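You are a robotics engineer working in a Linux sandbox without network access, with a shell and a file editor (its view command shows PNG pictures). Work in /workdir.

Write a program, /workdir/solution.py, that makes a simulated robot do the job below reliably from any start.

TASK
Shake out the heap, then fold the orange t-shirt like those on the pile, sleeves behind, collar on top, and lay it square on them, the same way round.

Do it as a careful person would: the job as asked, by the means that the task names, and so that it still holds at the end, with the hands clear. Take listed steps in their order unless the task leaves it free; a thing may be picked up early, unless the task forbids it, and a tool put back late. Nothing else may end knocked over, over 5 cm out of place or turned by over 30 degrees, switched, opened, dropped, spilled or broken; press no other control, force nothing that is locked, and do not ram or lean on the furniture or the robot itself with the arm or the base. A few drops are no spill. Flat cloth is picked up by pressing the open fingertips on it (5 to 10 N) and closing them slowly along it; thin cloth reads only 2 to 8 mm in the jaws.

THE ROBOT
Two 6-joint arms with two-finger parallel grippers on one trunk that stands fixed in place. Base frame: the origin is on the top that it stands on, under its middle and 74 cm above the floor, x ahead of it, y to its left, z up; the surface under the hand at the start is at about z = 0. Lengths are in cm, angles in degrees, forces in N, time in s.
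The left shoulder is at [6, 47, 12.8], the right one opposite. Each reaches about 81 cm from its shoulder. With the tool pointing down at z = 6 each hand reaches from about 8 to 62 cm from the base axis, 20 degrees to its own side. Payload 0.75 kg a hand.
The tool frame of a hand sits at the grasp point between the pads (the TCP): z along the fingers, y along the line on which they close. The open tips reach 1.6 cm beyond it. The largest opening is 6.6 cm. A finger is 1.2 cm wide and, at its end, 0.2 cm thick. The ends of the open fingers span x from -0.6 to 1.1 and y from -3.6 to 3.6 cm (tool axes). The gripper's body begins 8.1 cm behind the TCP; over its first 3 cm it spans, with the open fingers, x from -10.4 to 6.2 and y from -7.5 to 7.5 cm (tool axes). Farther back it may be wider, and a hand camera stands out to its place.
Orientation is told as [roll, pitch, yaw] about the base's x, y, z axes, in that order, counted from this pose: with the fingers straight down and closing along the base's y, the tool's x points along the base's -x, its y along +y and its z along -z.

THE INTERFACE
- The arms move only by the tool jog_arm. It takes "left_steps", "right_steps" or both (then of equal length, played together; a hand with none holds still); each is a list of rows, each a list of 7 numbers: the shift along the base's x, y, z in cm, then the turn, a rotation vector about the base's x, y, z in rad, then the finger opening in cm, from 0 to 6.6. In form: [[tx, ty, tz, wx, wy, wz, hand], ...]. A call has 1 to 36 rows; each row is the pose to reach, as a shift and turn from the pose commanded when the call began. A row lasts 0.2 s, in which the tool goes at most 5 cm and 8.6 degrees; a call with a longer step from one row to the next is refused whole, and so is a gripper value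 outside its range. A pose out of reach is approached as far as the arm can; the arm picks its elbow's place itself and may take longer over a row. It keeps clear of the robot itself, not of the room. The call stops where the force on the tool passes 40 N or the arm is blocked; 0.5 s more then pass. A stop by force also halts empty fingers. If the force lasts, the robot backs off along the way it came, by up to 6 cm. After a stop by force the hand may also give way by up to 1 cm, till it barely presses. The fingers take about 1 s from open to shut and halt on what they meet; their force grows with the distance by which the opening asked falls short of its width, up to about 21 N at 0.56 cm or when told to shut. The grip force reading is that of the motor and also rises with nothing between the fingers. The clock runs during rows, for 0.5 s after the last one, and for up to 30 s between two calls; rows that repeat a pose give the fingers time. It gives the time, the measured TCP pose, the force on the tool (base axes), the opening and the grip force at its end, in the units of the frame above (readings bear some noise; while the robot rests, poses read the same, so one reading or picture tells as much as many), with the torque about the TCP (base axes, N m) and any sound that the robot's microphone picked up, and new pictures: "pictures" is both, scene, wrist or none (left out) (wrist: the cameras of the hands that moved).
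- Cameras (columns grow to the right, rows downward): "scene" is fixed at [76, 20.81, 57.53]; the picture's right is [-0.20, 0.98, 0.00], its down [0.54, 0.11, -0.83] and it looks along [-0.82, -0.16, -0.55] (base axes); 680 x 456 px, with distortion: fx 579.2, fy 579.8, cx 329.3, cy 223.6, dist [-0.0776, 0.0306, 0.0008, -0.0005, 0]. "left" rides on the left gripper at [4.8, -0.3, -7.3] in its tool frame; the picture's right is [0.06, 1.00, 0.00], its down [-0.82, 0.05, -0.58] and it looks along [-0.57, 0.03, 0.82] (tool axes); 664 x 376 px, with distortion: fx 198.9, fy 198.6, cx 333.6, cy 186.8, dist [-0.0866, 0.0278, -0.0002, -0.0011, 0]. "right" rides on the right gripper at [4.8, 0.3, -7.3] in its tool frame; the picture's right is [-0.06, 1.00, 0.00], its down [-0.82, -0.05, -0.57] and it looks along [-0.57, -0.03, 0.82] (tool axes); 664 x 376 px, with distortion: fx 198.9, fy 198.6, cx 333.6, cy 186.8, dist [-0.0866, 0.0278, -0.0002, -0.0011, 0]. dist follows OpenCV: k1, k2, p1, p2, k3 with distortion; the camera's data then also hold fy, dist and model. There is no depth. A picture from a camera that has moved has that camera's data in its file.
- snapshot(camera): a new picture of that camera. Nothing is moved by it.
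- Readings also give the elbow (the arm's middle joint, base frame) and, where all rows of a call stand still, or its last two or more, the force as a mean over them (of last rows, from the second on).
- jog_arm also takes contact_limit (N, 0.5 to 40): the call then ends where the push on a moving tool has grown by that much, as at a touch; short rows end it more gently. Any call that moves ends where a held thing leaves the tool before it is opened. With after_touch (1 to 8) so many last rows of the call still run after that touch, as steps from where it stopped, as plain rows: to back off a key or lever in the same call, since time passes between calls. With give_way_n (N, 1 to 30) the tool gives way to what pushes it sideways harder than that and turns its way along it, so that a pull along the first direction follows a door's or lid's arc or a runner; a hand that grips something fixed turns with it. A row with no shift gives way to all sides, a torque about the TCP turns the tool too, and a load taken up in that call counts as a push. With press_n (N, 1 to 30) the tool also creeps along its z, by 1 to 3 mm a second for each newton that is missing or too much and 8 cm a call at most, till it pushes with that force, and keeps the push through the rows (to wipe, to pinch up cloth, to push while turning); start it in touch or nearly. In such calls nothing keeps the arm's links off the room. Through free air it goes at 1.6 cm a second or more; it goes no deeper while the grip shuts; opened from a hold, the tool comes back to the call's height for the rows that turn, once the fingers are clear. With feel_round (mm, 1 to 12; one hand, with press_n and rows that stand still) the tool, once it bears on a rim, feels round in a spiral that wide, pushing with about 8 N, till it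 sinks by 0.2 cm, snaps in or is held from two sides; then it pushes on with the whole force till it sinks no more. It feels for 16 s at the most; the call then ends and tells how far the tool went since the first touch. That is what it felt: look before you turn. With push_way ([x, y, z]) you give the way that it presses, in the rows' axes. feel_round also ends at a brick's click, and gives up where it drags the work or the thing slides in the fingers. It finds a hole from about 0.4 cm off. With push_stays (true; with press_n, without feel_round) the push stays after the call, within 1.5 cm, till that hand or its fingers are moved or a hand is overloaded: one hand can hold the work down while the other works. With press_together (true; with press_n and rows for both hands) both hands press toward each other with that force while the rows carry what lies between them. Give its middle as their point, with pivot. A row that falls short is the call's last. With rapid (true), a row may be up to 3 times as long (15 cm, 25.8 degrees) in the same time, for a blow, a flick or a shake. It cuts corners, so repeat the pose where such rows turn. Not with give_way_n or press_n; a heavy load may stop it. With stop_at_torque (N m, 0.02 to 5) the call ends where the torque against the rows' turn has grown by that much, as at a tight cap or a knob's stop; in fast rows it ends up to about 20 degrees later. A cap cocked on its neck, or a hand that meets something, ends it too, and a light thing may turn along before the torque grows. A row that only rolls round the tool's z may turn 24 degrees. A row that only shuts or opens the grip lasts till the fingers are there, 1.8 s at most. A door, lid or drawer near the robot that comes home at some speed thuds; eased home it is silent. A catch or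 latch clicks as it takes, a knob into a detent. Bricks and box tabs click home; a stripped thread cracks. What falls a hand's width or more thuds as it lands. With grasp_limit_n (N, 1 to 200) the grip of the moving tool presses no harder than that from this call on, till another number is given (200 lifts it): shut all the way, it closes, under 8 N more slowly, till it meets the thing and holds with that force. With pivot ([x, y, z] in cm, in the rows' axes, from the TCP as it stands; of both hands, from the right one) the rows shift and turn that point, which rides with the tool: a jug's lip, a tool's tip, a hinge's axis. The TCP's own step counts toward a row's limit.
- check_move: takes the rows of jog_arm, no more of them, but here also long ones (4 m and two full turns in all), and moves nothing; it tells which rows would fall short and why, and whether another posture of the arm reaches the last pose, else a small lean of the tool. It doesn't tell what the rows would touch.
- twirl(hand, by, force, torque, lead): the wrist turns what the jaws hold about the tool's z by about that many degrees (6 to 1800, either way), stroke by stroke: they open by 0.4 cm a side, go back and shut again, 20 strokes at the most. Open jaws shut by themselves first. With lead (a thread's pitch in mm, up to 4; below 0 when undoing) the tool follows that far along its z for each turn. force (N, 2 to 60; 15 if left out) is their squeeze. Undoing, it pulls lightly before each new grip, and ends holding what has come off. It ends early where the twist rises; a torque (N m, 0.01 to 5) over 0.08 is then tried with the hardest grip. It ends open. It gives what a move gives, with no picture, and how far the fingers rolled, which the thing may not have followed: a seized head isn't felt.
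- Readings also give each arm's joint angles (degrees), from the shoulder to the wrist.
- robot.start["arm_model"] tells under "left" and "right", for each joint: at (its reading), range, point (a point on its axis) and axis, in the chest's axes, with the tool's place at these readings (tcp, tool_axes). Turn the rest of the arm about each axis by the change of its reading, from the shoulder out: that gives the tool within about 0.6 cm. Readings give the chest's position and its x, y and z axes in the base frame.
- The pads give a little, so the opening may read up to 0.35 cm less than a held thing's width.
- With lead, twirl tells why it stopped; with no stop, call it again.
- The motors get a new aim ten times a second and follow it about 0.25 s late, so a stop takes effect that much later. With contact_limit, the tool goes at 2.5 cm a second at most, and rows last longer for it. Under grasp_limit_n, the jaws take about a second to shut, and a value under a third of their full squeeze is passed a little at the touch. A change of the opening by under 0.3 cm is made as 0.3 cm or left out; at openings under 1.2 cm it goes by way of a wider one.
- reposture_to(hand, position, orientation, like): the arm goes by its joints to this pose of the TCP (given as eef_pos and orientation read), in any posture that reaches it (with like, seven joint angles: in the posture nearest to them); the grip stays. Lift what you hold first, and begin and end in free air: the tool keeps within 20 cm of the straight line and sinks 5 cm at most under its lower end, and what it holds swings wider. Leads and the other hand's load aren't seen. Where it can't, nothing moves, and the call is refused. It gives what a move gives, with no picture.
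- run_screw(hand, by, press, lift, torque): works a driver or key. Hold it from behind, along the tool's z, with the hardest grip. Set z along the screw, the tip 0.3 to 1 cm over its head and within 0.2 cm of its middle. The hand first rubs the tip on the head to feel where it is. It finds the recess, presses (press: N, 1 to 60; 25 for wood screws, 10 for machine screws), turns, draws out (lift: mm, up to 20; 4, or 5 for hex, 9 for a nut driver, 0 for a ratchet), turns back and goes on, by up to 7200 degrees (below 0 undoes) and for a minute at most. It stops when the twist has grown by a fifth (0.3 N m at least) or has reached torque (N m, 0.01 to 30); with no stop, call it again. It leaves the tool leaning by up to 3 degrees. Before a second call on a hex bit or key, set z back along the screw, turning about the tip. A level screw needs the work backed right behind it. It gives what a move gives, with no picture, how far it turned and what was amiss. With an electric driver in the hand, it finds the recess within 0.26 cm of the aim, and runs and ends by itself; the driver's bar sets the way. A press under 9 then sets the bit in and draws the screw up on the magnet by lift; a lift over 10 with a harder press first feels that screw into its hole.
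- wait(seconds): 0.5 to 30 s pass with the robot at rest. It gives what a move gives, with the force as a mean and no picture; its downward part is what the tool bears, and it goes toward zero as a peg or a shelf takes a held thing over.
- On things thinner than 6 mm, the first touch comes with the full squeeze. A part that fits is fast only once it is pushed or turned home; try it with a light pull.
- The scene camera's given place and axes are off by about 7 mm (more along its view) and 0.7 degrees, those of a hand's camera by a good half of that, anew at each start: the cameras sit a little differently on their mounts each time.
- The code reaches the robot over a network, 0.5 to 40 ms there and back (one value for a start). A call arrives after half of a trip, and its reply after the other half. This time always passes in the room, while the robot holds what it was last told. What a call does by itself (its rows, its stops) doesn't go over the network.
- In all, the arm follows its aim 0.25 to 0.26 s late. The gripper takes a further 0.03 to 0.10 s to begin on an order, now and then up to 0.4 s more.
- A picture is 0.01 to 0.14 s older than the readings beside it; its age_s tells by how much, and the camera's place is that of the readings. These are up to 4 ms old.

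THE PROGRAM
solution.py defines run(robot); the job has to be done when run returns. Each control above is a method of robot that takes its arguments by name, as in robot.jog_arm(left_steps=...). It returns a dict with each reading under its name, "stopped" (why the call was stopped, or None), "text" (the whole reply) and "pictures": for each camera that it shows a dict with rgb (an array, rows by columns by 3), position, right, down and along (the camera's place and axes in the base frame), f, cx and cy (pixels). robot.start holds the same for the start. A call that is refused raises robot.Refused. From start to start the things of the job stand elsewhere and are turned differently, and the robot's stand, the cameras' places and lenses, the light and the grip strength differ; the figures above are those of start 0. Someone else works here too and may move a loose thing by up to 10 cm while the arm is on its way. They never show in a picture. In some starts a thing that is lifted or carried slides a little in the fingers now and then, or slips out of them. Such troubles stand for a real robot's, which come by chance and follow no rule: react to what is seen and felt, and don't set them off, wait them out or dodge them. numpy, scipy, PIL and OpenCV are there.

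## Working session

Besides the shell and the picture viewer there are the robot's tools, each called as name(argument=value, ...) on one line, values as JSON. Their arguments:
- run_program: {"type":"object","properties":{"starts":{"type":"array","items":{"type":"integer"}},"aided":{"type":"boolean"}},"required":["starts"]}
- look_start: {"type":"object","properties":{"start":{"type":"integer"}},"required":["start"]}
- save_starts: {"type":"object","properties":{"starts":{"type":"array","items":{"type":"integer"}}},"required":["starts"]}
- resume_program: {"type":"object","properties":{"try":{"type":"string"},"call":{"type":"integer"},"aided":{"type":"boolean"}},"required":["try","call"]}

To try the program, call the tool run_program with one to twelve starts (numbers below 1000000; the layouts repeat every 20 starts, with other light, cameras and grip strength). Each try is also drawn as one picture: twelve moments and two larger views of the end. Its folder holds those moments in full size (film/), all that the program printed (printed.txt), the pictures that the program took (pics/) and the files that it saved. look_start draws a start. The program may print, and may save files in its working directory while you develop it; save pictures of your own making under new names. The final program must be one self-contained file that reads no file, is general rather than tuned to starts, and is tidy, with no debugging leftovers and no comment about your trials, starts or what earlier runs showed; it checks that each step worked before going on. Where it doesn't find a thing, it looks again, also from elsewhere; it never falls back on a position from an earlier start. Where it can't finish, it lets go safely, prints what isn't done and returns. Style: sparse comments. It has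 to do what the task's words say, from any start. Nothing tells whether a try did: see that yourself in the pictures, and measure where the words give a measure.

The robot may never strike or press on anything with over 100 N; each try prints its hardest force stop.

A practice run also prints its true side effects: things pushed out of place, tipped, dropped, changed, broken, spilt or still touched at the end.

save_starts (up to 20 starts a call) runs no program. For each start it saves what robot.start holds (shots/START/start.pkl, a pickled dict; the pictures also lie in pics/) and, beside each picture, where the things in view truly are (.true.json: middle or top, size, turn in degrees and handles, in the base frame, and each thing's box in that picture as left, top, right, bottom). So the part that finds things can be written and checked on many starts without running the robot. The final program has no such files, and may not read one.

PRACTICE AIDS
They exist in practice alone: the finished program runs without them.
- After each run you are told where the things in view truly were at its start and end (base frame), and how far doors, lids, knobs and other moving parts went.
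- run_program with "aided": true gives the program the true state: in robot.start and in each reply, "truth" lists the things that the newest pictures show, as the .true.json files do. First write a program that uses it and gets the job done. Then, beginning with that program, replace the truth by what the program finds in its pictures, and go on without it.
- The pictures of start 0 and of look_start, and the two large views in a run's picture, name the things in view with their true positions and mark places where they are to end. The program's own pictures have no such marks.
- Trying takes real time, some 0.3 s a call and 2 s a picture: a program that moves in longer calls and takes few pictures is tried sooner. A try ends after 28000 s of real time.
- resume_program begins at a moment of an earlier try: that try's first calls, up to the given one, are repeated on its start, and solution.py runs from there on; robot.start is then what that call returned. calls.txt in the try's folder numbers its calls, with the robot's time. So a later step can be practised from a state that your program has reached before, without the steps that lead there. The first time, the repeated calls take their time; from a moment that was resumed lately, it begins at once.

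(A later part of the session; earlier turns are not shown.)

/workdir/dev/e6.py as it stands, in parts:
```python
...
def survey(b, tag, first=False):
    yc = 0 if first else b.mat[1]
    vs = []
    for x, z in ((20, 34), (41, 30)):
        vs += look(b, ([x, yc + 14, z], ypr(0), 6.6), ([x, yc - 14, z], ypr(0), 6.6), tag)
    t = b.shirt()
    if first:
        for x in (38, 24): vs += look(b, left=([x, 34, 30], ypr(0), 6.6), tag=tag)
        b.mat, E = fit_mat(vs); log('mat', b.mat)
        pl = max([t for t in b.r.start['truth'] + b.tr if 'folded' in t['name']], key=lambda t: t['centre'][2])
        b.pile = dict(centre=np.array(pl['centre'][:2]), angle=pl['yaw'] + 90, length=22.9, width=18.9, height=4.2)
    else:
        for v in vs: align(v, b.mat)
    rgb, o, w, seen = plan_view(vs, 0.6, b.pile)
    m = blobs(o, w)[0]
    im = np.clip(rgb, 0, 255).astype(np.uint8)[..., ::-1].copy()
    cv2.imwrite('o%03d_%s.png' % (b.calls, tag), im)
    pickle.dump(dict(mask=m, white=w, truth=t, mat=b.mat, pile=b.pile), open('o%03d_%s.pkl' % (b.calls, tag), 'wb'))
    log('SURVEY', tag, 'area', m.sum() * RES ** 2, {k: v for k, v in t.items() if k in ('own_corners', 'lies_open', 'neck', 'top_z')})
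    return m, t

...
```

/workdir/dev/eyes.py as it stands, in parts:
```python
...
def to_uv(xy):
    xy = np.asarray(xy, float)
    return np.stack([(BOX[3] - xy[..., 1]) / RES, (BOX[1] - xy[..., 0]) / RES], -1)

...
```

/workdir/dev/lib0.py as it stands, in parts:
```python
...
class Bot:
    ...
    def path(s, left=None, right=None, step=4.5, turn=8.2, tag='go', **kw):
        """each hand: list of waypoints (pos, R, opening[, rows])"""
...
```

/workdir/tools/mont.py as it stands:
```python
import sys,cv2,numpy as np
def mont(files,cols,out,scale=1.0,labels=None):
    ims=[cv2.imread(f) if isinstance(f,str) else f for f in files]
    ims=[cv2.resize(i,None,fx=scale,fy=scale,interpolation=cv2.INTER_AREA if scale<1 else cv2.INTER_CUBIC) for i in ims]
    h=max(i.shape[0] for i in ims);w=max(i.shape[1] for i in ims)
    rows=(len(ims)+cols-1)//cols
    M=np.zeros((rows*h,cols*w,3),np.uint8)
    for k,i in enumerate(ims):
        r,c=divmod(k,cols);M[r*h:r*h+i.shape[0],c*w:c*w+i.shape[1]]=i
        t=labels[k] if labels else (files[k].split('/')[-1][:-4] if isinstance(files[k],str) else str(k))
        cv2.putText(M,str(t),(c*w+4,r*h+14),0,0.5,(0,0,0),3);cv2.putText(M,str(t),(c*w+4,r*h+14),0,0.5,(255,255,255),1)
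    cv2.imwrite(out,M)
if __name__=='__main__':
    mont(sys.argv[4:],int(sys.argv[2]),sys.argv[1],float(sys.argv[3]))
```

run_program(starts=[0,1,2,3,4,5,6,9], aided=true)

```text
start 0: the program ran to its end; ended at 106 s after 37 calls; force stops 0; side effects: none; picture: runs/008_start0/film.png
truly, at the start (base frame, cm): orange t-shirt middle [29.5, 8.0, 3.2], its own corners (two of the hem, then the upper outer ends) [[22.5, 7.8, 0.2], [28.6, 7.9, 0.2], [32.5, -1.6, 0.1], [23.8, 16.0, 0.5]], the middle of its top edge [37.9, 8.2, 0.3], 19% lying open; folded orange t-shirt middle [34.8, 32.9, 3.1], turned -85.0 degrees; trailer nozzle middle [35.0, -28.8, 1.7], turned -90.0 degrees; folded orange t-shirt middle [35.0, 32.3, 1.0], turned -88.0 degrees; nozzle cap middle [30.2, -28.8, 1.0], turned -90.0 degrees; trailer lid middle [40.8, -28.8, 1.3], turned -90.0 degrees; slip trailer bottle middle [48.5, -28.8, 4.2], turned -90.0 degrees
truly, at the end (base frame, cm): orange t-shirt middle [25.6, 2.9, 0.9], its own corners (two of the hem, then the upper outer ends) [[16.6, -11.4, 0.6], [15.3, 16.3, 1.0], [30.8, 14.8, 0.1], [34.9, -11.2, 2.5]], the middle of its top edge [41.9, 3.7, 0.4], 55% lying open; folded orange t-shirt middle [34.8, 32.9, 3.1], turned -85.0 degrees; slip trailer bottle middle [48.5, -28.8, 4.2], turned -90.0 degrees; trailer lid middle [40.8, -28.8, 1.3], turned -90.0 degrees; folded orange t-shirt middle [35.0, 32.3, 1.0], turned -88.0 degrees; trailer nozzle middle [35.0, -28.8, 1.7], turned -90.0 degrees; nozzle cap middle [30.2, -28.8, 1.0], turned -90.0 degrees; purple towel middle [40.4, -45.8, 2.4], its own corners [[32.3, -47.5, 0.7], [42.9, -38.2, 0.8], [54.0, -48.1, 0.7], [34.3, -56.0, 1.0]], 30%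 lying open

start 1: the program ran to its end; ended at 111 s after 37 calls; force stops 0; side effects: none; picture: runs/008_start1/film.png
truly, at the start (base frame, cm): orange t-shirt middle [23.5, 7.0, 3.2], its own corners (two of the hem, then the upper outer ends) [[30.5, 7.2, 0.2], [24.4, 7.1, 0.2], [20.5, 16.6, 0.1], [29.2, -1.1, 0.5]], the middle of its top edge [15.1, 6.8, 0.3], 19% lying open; slip trailer bottle middle [43.5, -28.8, 4.2], turned -90.0 degrees; trailer lid middle [35.8, -28.8, 1.3], turned -90.0 degrees; trailer nozzle middle [30.0, -28.8, 1.7], turned -90.0 degrees; nozzle cap middle [25.2, -28.8, 1.0], turned -90.0 degrees; folded orange t-shirt middle [29.5, 39.7, 3.1], turned -104.0 degrees; folded orange t-shirt middle [29.1, 38.7, 1.0], turned -106.0 degrees
truly, at the end (base frame, cm): orange t-shirt middle [22.9, 1.5, 1.2], its own corners (two of the hem, then the upper outer ends) [[19.2, -8.7, 3.6], [19.5, 13.7, 2.6], [15.3, 16.2, 2.0], [43.7, -11.0, 0.9]], the middle of its top edge [32.9, 12.7, 0.3], 53% lying open; slip trailer bottle middle [43.5, -28.8, 4.2], turned -90.0 degrees; trailer lid middle [35.8, -28.8, 1.3], turned -90.0 degrees; trailer nozzle middle [30.0, -28.8, 1.7], turned -90.0 degrees; nozzle cap middle [25.2, -28.8, 1.0], turned -90.0 degrees; folded orange t-shirt middle [29.5, 39.7, 3.1], turned -104.0 degrees; folded orange t-shirt middle [29.1, 38.7, 1.0], turned -106.0 degrees; purple towel middle [35.4, -45.8, 2.4], its own corners [[27.3, -47.5, 0.7], [37.9, -38.2, 0.8], [49.0, -48.1, 0.7], [29.3, -56.0, 1.0]], 30% lying open; shirt basket middle [57.3, 46.8, 3.0], turned -86.0 degrees

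start 2: the program ran to its end; ended at 115 s after 37 calls; force stops 0; side effects: none; picture: runs/008_start2/film.png
truly, at the start (base frame, cm): orange t-shirt middle [29.5, -2.0, 3.2], its own corners (two of the hem, then the upper outer ends) [[22.5, -2.2, 0.2], [28.6, -2.1, 0.2], [32.5, -11.6, 0.1], [23.8, 6.0, 0.5]], the middle of its top edge [37.9, -1.8, 0.3], 19% lying open; folded orange t-shirt middle [35.4, 35.0, 3.1], turned -110.0 degrees; folded orange t-shirt middle [34.8, 34.6, 1.0], turned -113.0 degrees; nozzle cap middle [30.2, -38.8, 1.0], turned -90.0 degrees; trailer nozzle middle [35.0, -38.8, 1.7], turned -90.0 degrees; trailer lid middle [40.8, -38.8, 1.3], turned -90.0 degrees; slip trailer bottle middle [48.5, -38.8, 4.2], turned -90.0 degrees; shirt basket middle [64.1, 34.2, 3.0], turned -88.0 degrees
truly, at the end (base frame, cm): orange t-shirt middle [22.9, -3.9, 1.7], its own corners (two of the hem, then the upper outer ends) [[15.4, 5.6, 3.0], [14.5, -19.2, 4.8], [24.1, 5.9, 1.0], [42.5, -5.4, 1.0]], the middle of its top edge [23.9, 4.0, 0.2], 28% lying open; slip trailer bottle middle [48.5, -38.8, 4.2], turned -90.0 degrees; trailer lid middle [40.8, -38.8, 1.3], turned -90.0 degrees; trailer nozzle middle [35.0, -38.8, 1.7], turned -90.0 degrees; nozzle cap middle [30.2, -38.8, 1.0], turned -90.0 degrees; folded orange t-shirt middle [35.4, 35.0, 3.1], turned -110.0 degrees; folded orange t-shirt middle [34.8, 34.6, 1.0], turned -113.0 degrees; purple towel middle [40.5, -55.8, 2.4], its own corners [[32.3, -57.4, 0.7], [42.9, -48.2, 0.8], [54.0, -58.1, 0.7], [34.3, -66.0, 1.0]], 30% lying open

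start 3: the program ran to its end; ended at 140 s after 45 calls; force stops 0; side effects: none; picture: runs/008_start3/film.png
truly, at the start (base frame, cm): orange t-shirt middle [28.8, -0.8, 3.2], its own corners (two of the hem, then the upper outer ends) [[29.7, 2.5, 0.1], [31.0, -3.3, 0.2], [30.9, -12.8, 0.1], [23.6, 3.8, 0.1]], the middle of its top edge [29.8, -2.5, 5.5], 19% lying open; folded orange t-shirt middle [32.7, 32.8, 3.1], turned -96.0 degrees; folded orange t-shirt middle [32.5, 31.4, 1.0], turned -99.0 degrees; nozzle cap middle [30.2, -38.8, 1.0], turned -90.0 degrees; trailer nozzle middle [35.0, -38.8, 1.7], turned -90.0 degrees; trailer lid middle [40.8, -38.8, 1.3], turned -90.0 degrees; slip trailer bottle middle [48.5, -38.8, 4.2], turned -90.0 degrees; shirt basket middle [61.6, 35.9, 3.0], turned -87.0 degrees
truly, at the end (base frame, cm): orange t-shirt middle [33.2, -5.1, 0.9], its own corners (two of the hem, then the upper outer ends) [[16.4, -21.6, 2.7], [16.5, 5.3, 2.4], [43.8, 11.8, 1.3], [46.0, -23.1, 0.1]], the middle of its top edge [50.0, -3.3, 0.2], 71% lying open; slip trailer bottle middle [48.5, -38.8, 4.2], turned -90.0 degrees; trailer lid middle [40.8, -38.8, 1.3], turned -90.0 degrees; trailer nozzle middle [35.0, -38.8, 1.7], turned -90.0 degrees; nozzle cap middle [30.2, -38.8, 1.0], turned -90.0 degrees; folded orange t-shirt middle [32.7, 32.8, 3.1], turned -96.0 degrees; folded orange t-shirt middle [32.5, 31.4, 1.0], turned -99.0 degrees; purple towel middle [40.4, -55.8, 2.4], its own corners [[32.3, -57.5, 0.7], [42.9, -48.2, 0.8], [54.0, -58.1, 0.7], [34.3, -66.0, 1.0]], 30% lying open

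start 4: the program ran to its end; ended at 142 s after 45 calls; force stops 0; side effects: none; picture: runs/008_start4/film.png
truly, at the start (base frame, cm): orange t-shirt middle [24.2, 0.8, 3.2], its own corners (two of the hem, then the upper outer ends) [[23.3, -2.5, 0.1], [22.0, 3.3, 0.2], [22.1, 12.8, 0.1], [29.4, -3.8, 0.1]], the middle of its top edge [23.2, 2.5, 5.5], 19% lying open; folded orange t-shirt middle [29.6, 30.7, 3.1], turned -87.0 degrees; folded orange t-shirt middle [29.7, 30.0, 1.0], turned -90.0 degrees; trailer nozzle middle [30.0, -33.8, 1.7], turned -90.0 degrees; trailer lid middle [35.8, -33.8, 1.3], turned -90.0 degrees; slip trailer bottle middle [43.5, -33.8, 4.2], turned -90.0 degrees; nozzle cap middle [25.2, -33.8, 1.0], turned -90.0 degrees; shirt basket middle [58.7, 41.5, 3.0], turned -89.0 degrees; purple towel middle [35.4, -50.8, 2.4], its own corners [[27.3, -52.5, 0.7], [37.9, -43.2, 0.8], [49.0, -53.1, 0.7], [29.3, -61.0, 1.0]], 30% lying open
truly, at the end (base frame, cm): orange t-shirt middle [29.9, -1.0, 0.9], its own corners (two of the hem, then the upper outer ends) [[17.3, -15.9, 1.6], [17.5, 10.4, 1.2], [37.9, 20.7, 2.2], [41.9, -22.7, 0.7]], the middle of its top edge [44.9, 1.9, 0.2], 70% lying open; slip trailer bottle middle [43.5, -33.8, 4.2], turned -90.0 degrees; trailer lid middle [35.8, -33.8, 1.3], turned -90.0 degrees; folded orange t-shirt middle [29.6, 30.7, 3.1], turned -87.0 degrees; trailer nozzle middle [30.0, -33.8, 1.7], turned -90.0 degrees; folded orange t-shirt middle [29.7, 30.0, 1.0], turned -90.0 degrees; nozzle cap middle [25.2, -33.8, 1.0], turned -90.0 degrees; purple towel middle [35.4, -50.8, 2.4], its own corners [[27.3, -52.5, 0.7], [37.9, -43.2, 0.8], [49.0, -53.1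, 0.7], [29.3, -61.0, 1.0]], 30% lying open; shirt basket middle [58.7, 41.5, 3.0], turned -89.0 degrees

start 5: the program ran to its end; ended at 130 s after 45 calls; force stops 0; side effects: none; picture: runs/008_start5/film.png
truly, at the start (base frame, cm): orange t-shirt middle [29.2, 5.8, 3.2], its own corners (two of the hem, then the upper outer ends) [[28.3, 2.5, 0.1], [27.0, 8.3, 0.2], [27.1, 17.8, 0.1], [34.4, 1.2, 0.1]], the middle of its top edge [28.2, 7.5, 5.5], 19% lying open; folded orange t-shirt middle [32.6, 45.7, 3.1], turned -79.0 degrees; folded orange t-shirt middle [32.8, 45.5, 1.0], turned -81.0 degrees; nozzle cap middle [30.2, -28.8, 1.0], turned -90.0 degrees; trailer nozzle middle [35.0, -28.8, 1.7], turned -90.0 degrees; trailer lid middle [40.8, -28.8, 1.3], turned -90.0 degrees; slip trailer bottle middle [48.5, -28.8, 4.2], turned -90.0 degrees; shirt basket middle [61.8, 43.5, 3.0], turned -91.0 degrees
truly, at the end (base frame, cm): orange t-shirt middle [31.0, -0.5, 0.9], its own corners (two of the hem, then the upper outer ends) [[19.8, -10.7, 0.9], [15.9, 14.0, 3.8], [43.1, 19.0, 0.1], [38.4, -15.1, 1.5]], the middle of its top edge [48.5, -4.9, 0.3], 69% lying open; slip trailer bottle middle [48.5, -28.8, 4.2], turned -90.0 degrees; trailer lid middle [40.8, -28.8, 1.3], turned -90.0 degrees; trailer nozzle middle [35.0, -28.8, 1.7], turned -90.0 degrees; nozzle cap middle [30.2, -28.8, 1.0], turned -90.0 degrees; folded orange t-shirt middle [32.6, 45.7, 3.1], turned -79.0 degrees; folded orange t-shirt middle [32.8, 45.5, 1.0], turned -81.0 degrees; purple towel middle [40.4, -45.8, 2.4], its own corners [[32.3, -47.5, 0.7], [42.9, -38.2, 0.8], [54.0, -48.1, 0.7], [34.3, -56.0, 1.0]], 30% lying open; shirt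 basket middle [61.8, 43.5, 3.0], turned -91.0 degrees

start 6: the program ran to its end; ended at 112 s after 37 calls; force stops 0; side effects: none; picture: runs/008_start6/film.png
truly, at the start (base frame, cm): orange t-shirt middle [28.5, 2.0, 3.2], its own corners (two of the hem, then the upper outer ends) [[35.5, 2.2, 0.2], [29.4, 2.1, 0.2], [25.5, 11.6, 0.1], [34.2, -6.1, 0.5]], the middle of its top edge [20.1, 1.8, 0.3], 19% lying open; folded orange t-shirt middle [31.6, 38.4, 3.1], turned -85.0 degrees; trailer nozzle middle [35.0, -33.8, 1.7], turned -90.0 degrees; nozzle cap middle [30.2, -33.8, 1.0], turned -90.0 degrees; folded orange t-shirt middle [31.8, 37.8, 1.0], turned -88.0 degrees; trailer lid middle [40.8, -33.8, 1.3], turned -90.0 degrees; slip trailer bottle middle [48.5, -33.8, 4.2], turned -90.0 degrees
truly, at the end (base frame, cm): orange t-shirt middle [24.4, 6.5, 1.1], its own corners (two of the hem, then the upper outer ends) [[26.1, 14.5, 1.2], [29.5, 16.8, 3.5], [43.9, 14.8, 0.8], [19.1, -11.6, 1.1]], the middle of its top edge [33.3, -7.9, 0.3], 54% lying open; slip trailer bottle middle [48.5, -33.8, 4.2], turned -90.0 degrees; trailer lid middle [40.8, -33.8, 1.3], turned -90.0 degrees; trailer nozzle middle [35.0, -33.8, 1.7], turned -90.0 degrees; nozzle cap middle [30.2, -33.8, 1.0], turned -90.0 degrees; folded orange t-shirt middle [31.6, 38.4, 3.1], turned -85.0 degrees; folded orange t-shirt middle [31.8, 37.8, 1.0], turned -88.0 degrees; purple towel middle [40.4, -50.8, 2.4], its own corners [[32.3, -52.5, 0.7], [42.9, -43.2, 0.8], [54.0, -53.1, 0.7], [34.3, -61.0, 1.0]], 30% lying open

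start 9: the program ran to its end; ended at 105 s after 37 calls; force stops 1, the hardest at 40 N; side effects: none; picture: runs/008_start9/film.png
truly, at the start (base frame, cm): orange t-shirt middle [18.5, -3.0, 3.2], its own corners (two of the hem, then the upper outer ends) [[25.5, -2.8, 0.2], [19.4, -2.9, 0.2], [15.5, 6.6, 0.1], [24.2, -11.0, 0.5]], the middle of its top edge [10.1, -3.2, 0.3], 19% lying open; slip trailer bottle middle [38.5, -38.8, 4.2], turned -90.0 degrees; purple towel middle [30.5, -55.8, 2.4], its own corners [[22.3, -57.4, 0.7], [32.9, -48.2, 0.8], [44.0, -58.1, 0.7], [24.3, -66.0, 1.0]], 30% lying open; trailer lid middle [30.8, -38.8, 1.3], turned -90.0 degrees; teal tray middle [32.0, -56.5, 2.0], turned 0.0 degrees; trailer nozzle middle [25.0, -38.8, 1.7], turned -90.0 degrees; folded orange t-shirt middle [25.5, 26.5, 3.1], turned -78.0 degrees; folded orange t-shirt middle [25.7, 26.3, 1.0], turned -80.0 degrees; nozzle cap middle [20.2, -38.8, 1.0], turned -90.0 degrees; shirt basket middle [54.0, 32.7, 3.0], turned -95.0 degrees; clay pat middle [76.0, -47.5, 13.4], turned -79.0 degrees; clay pat middle [76.0, -40.0, 13.4], turned -79.0 degrees; clay pat middle [76.0, -55.0, 13.4], turned -81.0 degrees; round sponge middle [77.0, -66.0, 13.4]
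truly, at the end (base frame, cm): orange t-shirt middle [39.2, -19.8, 2.0], its own corners (two of the hem, then the upper outer ends) [[41.8, -19.0, 4.5], [15.7, -19.2, 0.2], [44.5, -14.0, 1.5], [48.2, -18.2, 0.7]], the middle of its top edge [36.3, -27.7, 1.6], 32% lying open; slip trailer bottle middle [38.5, -38.8, 4.2], turned -90.0 degrees; trailer lid middle [30.8, -38.8, 1.3], turned -90.0 degrees; folded orange t-shirt middle [25.5, 26.5, 3.1], turned -78.0 degrees; folded orange t-shirt middle [25.7, 26.3, 1.0], turned -80.0 degrees; trailer nozzle middle [25.0, -38.8, 1.7], turned -90.0 degrees; shirt basket middle [54.0, 32.7, 3.0], turned -95.0 degrees; nozzle cap middle [20.2, -38.8, 1.0], turned -90.0 degrees; clay pat middle [76.0, -40.0, 13.4], turned -79.0 degrees
```

```bash
cd /workdir; grep -H across runs/008*/log.txt | tr '\n' ' '; cat > tools/orth.py <<'E'
import sys,glob,pickle,os
sys.path[:0]=['dev','tools']
import numpy as np,cv2
from mont import mont
exec(open('dev/eyes.py').read())
pat=sys.argv[1]; sc=float(sys.argv[2]) if len(sys.argv)>2 else .8
sub=sys.argv[3] if len(sys.argv)>3 else 'o*'
rows=[]
for d in sorted(glob.glob('runs/'+pat),key=lambda s:(s.split('_start')[0],int(s.split('start')[1]))):
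    r=[]
    for f in sorted(glob.glob(d+'/'+sub+'.png')):
        if '_start.png' in f: continue
        im=cv2.imread(f); 
        if os.path.exists(f[:-3]+'pkl'):
            k=pickle.load(open(f[:-3]+'pkl','rb'))
            if k.get('truth'):
                for i,p in enumerate(k['truth']['own_corners']+[k['truth']['neck']]):
                    u=to_uv(p[:2]).astype(int); cv2.circle(im,tuple(u),2,(255,255,255),-1); cv2.putText(im,'HHSSN'[i],tuple(u+[3,-3]),0,.4,(0,0,0),1)
        r.append((im[40:340,150:490],d.split('start')[1]+' '+os.path.basename(f)[1:-4]))
    rows.append(r)
n=max(len(r) for r in rows)
if os.environ.get('COLS'):
    a=sum(rows,[]); n=int(os.environ['COLS'])
else:
    a=sum([r+[(np.zeros((10,10,3),np.uint8),'')]*(n-len(r)) for r in rows],[])
mont([x[0] for x in a],n,'v/a.png',sc,[x[1] for x in a])
E
python3 tools/orth.py '008*' 0.85
```

```text
runs/008_start0/log.txt:across 1 runs/008_start1/log.txt:across 1 runs/008_start2/log.txt:across 1 runs/008_start3/log.txt:across 0 runs/008_start4/log.txt:across 0 runs/008_start5/log.txt:across 0 runs/008_start6/log.txt:across 1 runs/008_start9/log.txt:across 0 
```

View /workdir/v/a.png

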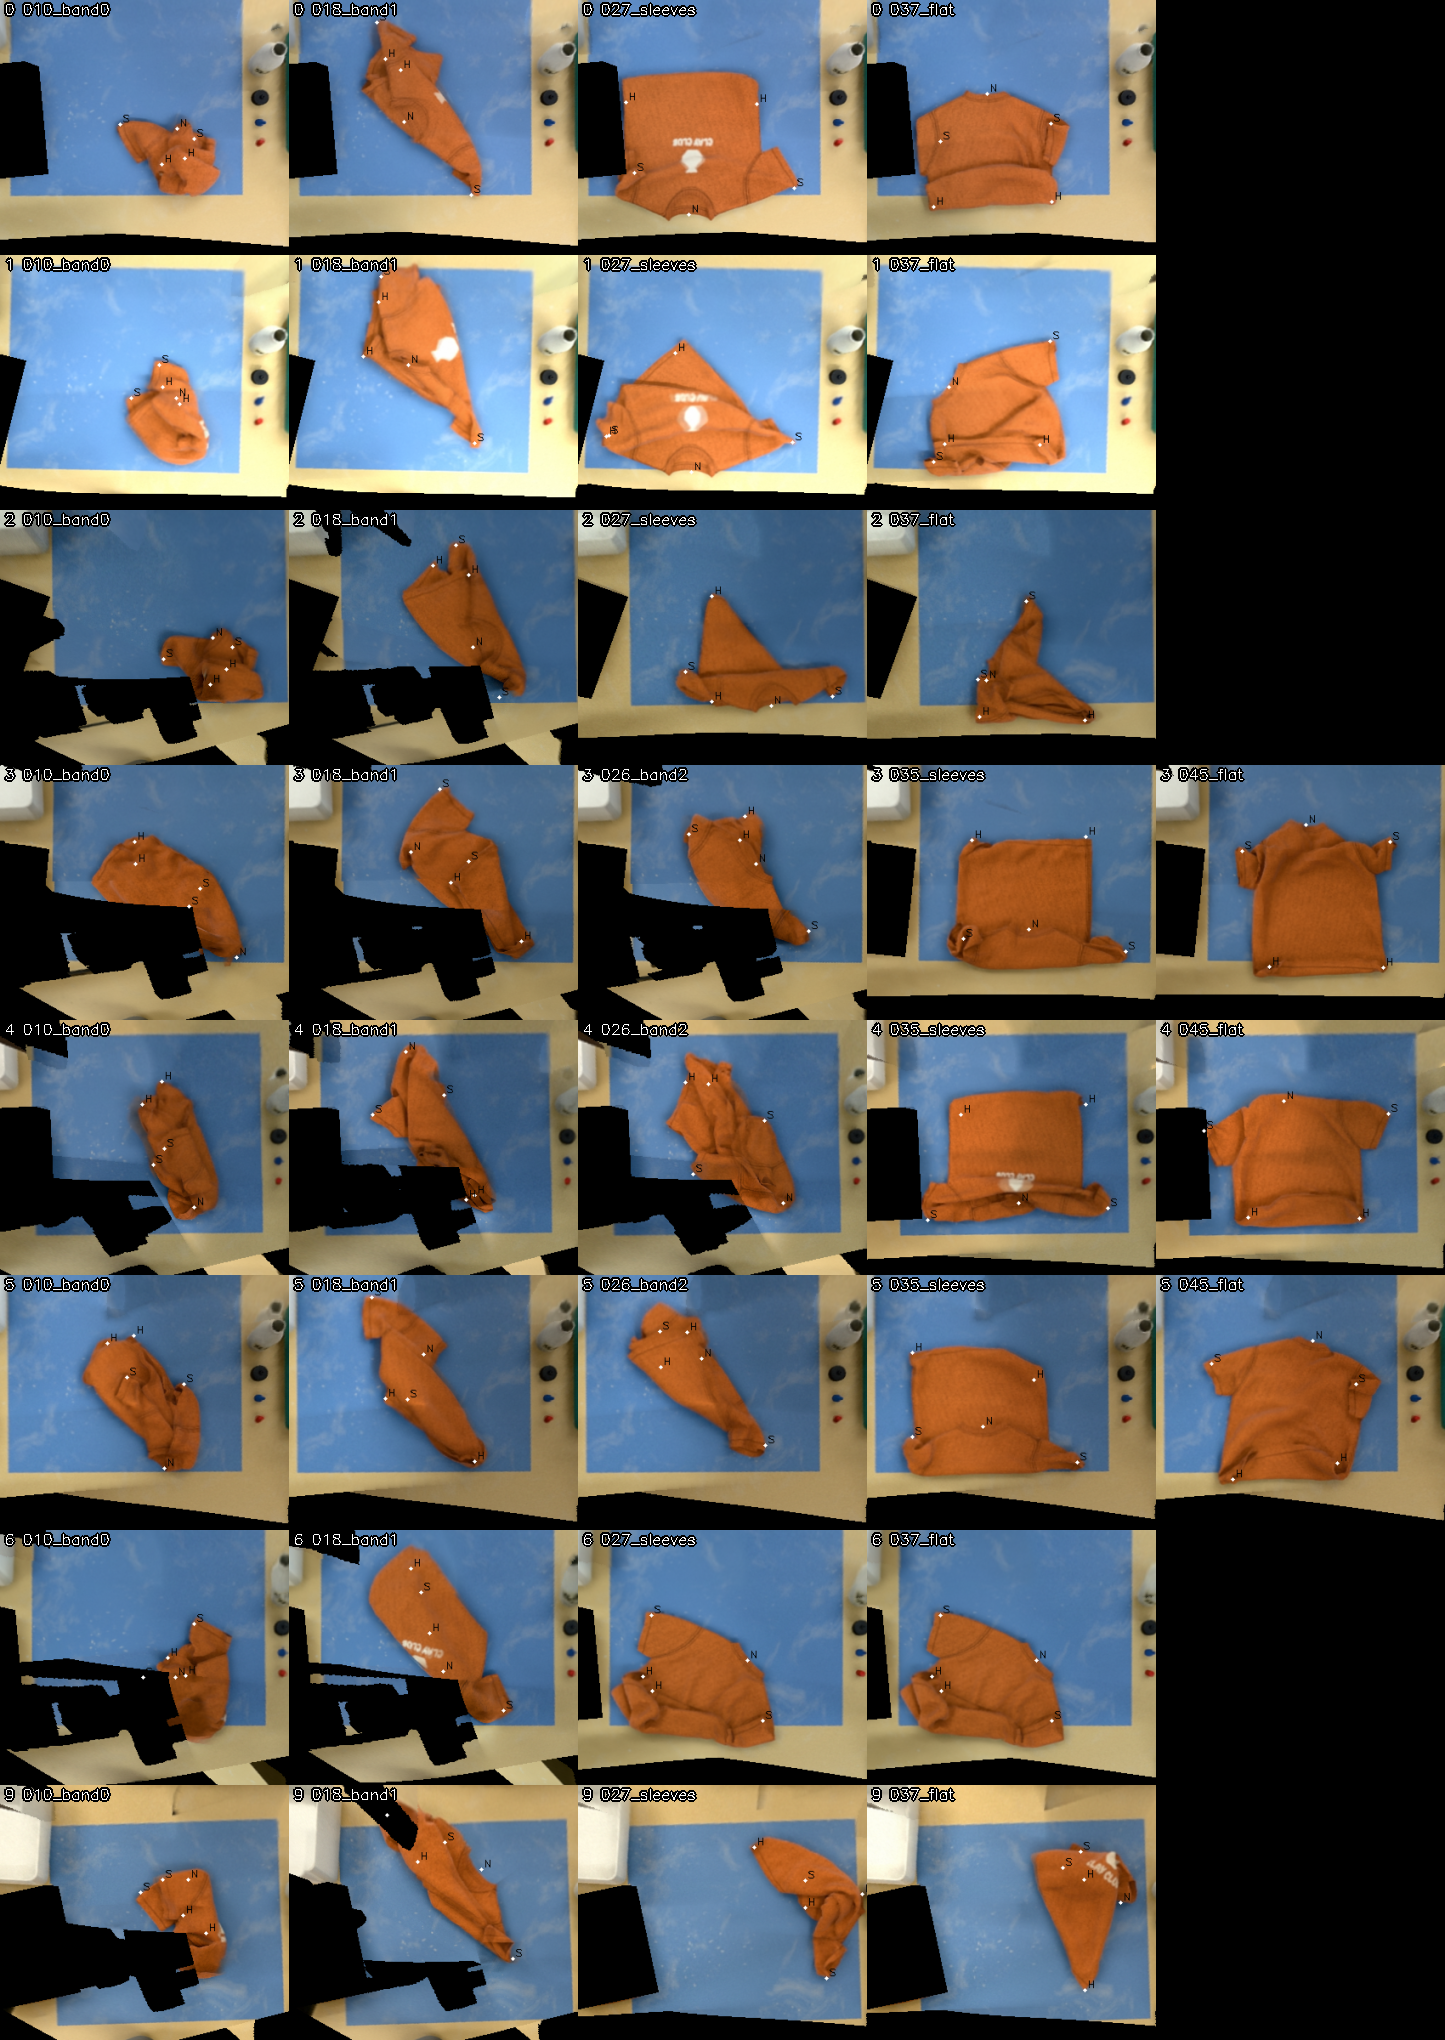

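```bash
cd /workdir; grep -h '>' runs/008*/log.txt | sed 's/row [0-9]*//g; s/short by.*//' | sort | uniq -c; grep -B1 -A2 -m2 'meet' runs/008_start3/log.txt | cut -c1-200; grep -B2 -A2 'force' runs/008_start9/log.txt | cut -c1-220 | head; grep -h '\[shake\]\|\[pinch\]\|\[lay\]\|\[lift\]' runs/008_start3/log.txt | cut -c1-180; python3 - <<'E'
import cv2,sys
sys.path.insert(0,'tools')
from mont import mont
mont([cv2.imread(f)[70:330,180:460] for f in ('runs/008_start3/o045_flat.png','runs/008_start4/o045_flat.png','runs/008_start0/o027_sleeves.png')],3,'v/a.png',2)
E
```

```text
      4       > left hand out of reach, approached as far as the arm can:  (: joint 5 at its end (1 is at the shoulder); 
     15       > left hand out of reach, approached as far as the arm can:  (: the arm is stretched; 
     25       > left hand out of reach, approached as far as the arm can:  (: the arm would meet the robot's body; 
      6       > right hand out of reach, approached as far as the arm can:  (: the arm is stretched; 
      2       > right hand out of reach, approached as far as the arm can:  (: the arm would meet the other arm; 
      1       > stopped in  (left hand): the force on the tool passed its limit at 40 N (the readings are from after the stop); the commanded pose is now the measured one
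      9       > stops so far: 1, the hardest at 40 N
#8 [lay] t=23.6 real=157  l [21.86, -19.47, 5.91] [0.7, -29.5, -76.1] F[-3.3, 14.5, -0.9] w 0.44/21.9
      > left hand out of reach, approached as far as the arm can: row 18 (row 18: the arm would meet the robot's body; short by 3.7 cm and 4.0 degrees)
#9 [look] t=24.9 real=170  l [21.96, -19.45, 5.95] [0.6, -29.3, -76.0] F[-2.2, 8.5, 0.1] w 4.22/0.2 | r [21.34, -31.09, 30.5] [0.5, 0.1, 18.3] F[-1.4, -2.4, -3.7] w 6.6/0.0
      > left hand out of reach, approached as far as the arm can: row 1 (row 1: the arm would meet the robot's body; short by 3.7 cm and 8.0 degrees)
#10 [look] t=27.6 real=187  l [41.5, 6.34, 30.22] [-11.9, -11.6, 1.3] F[-2.5, 2.7, -1.7] w 6.6/0.1 | r [41.22, -21.37, 29.97] [-0.1, -0.2, 0.1] F[-6.5, -5.2, -6.8] w 6.6/0.1
SURVEY band0 area 469.4000000000001 {'top_z': 5.2, 'own_corners': [[40.7, 0.1, 0.4], [45.9, 0.3, 0.2], [35.0, -15.1, 0.2], [30.6, -12.4, 0.1]], 'lies_open': 0.41, 'neck': [18.8, -23.8, 1.7]}
#27 [look] t=76.8 real=582  l [40.85, 7.33, 30.0] [-11.6, -10.0, 1.4] F[-6.3, 7.7, -7.2] w 6.56/0.0 | r [40.99, -20.88, 29.83] [0.3, 0.3, -0.2] F[-6.7, -4.0, -6.2] w 6.56/0.1
SURVEY sleeves area 379.36000000000007 {'top_z': 6.8, 'own_corners': [[49.4, -9.5, 1.0], [35.1, -21.4, 3.1], [18.6, -26.6, 0.1], [41.5, -21.5, 0.6]], 'lies_open': 0.28, 'neck': [38.2, -34.9, 0.7]}
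#28 [down] t=79.8 real=590 stopped in row 10 (left hand): the force on the tool passed its limit at 40 N (the readings are from after the stop); the commanded pose is now the measured one l [47.36, -7.87, 2.36] [-1.5, -4
      > stops so far: 1, the hardest at 40 N
      > stopped in row 10 (left hand): the force on the tool passed its limit at 40 N (the readings are from after the stop); the commanded pose is now the measured one
#29 [pinch] t=87.4 real=665  l [48.12, -9.22, 2.13] [-0.8, -50.3, -53.3] F[-8.4, 11.2, 6.8] w 0.0/25.5 | r [35.99, -22.1, 2.08] [0.3, -0.7, 38.4] F[-0.2, -0.1, 8.5] w 0.24/12.8
      > stops so far: 1, the hardest at 40 N
#6 [lift] t=15.8 real=98  l [34.24, 2.16, 51.57] [0.7, -60.8, -58.5] F[-3.4, 5.8, -7.3] w 0.44/21.4
#7 [shake] t=19.5 real=122  l [34.29, 2.79, 52.22] [0.5, -62.4, -58.3] F[-4.3, 5.8, -9.7] w 0.44/22.4
#8 [lay] t=23.6 real=157  l [21.86, -19.47, 5.91] [0.7, -29.5, -76.1] F[-3.3, 14.5, -0.9] w 0.44/21.9
#13 [pinch] t=40.0 real=275  l [43.16, 3.51, 1.77] [-1.2, -0.7, -52.1] F[-2.5, 2.0, 7.8] w 0.37/7.2
#14 [lift] t=43.1 real=312  l [34.91, 5.72, 49.67] [-0.6, -57.1, -54.6] F[1.5, -1.6, -2.7] w 0.35/7.0
#15 [shake] t=46.7 real=337  l [33.62, 7.48, 53.69] [-0.4, -59.1, -54.6] F[-4.2, 5.6, -10.5] w 0.35/7.4
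#16 [lay] t=51.4 real=389  l [21.74, -19.26, 5.62] [1.0, -29.1, -76.7] F[-2.8, 11.7, 0.2] w 0.35/7.0
#21 [pinch] t=67.6 real=490  l [55.96, -3.34, 1.57] [-2.1, -41.7, -44.7] F[-8.4, 8.9, 9.0] w 0.22/6.3
#22 [lift] t=70.9 real=519  l [34.52, 5.59, 49.61] [-0.2, -57.5, -55.2] F[0.1, 0.5, -4.1] w 0.22/6.0
#23 [shake] t=74.3 real=543  l [33.89, 6.83, 53.38] [-0.4, -58.6, -54.9] F[-3.6, 5.9, -9.7] w 0.22/6.1
#24 [lay] t=79.2 real=575  l [21.85, -18.69, 6.16] [1.2, -29.2, -76.4] F[-3.3, 12.9, -1.5] w 0.22/5.8
#28 [pinch] t=90.2 real=654  l [46.76, 5.29, 2.1] [-1.9, -11.6, -7.7] F[-0.3, -0.6, 8.6] w 0.64/12.8 | r [24.86, -20.55, 1.89] [0.7, -1.0, 1.8] F[0.4, 2.9, 7.8] w 0.31/22.4
#37 [pinch] t=123.0 real=879  l [44.4, 6.58, 1.77] [-1.3, -0.3, -69.1] F[-2.6, 0.5, 8.2] w 0.44/21.7 | r [45.3, -18.57, 1.76] [0.7, -0.5, 56.2] F[0.6, 1.3, 7.9] w 0.26/21.9
```

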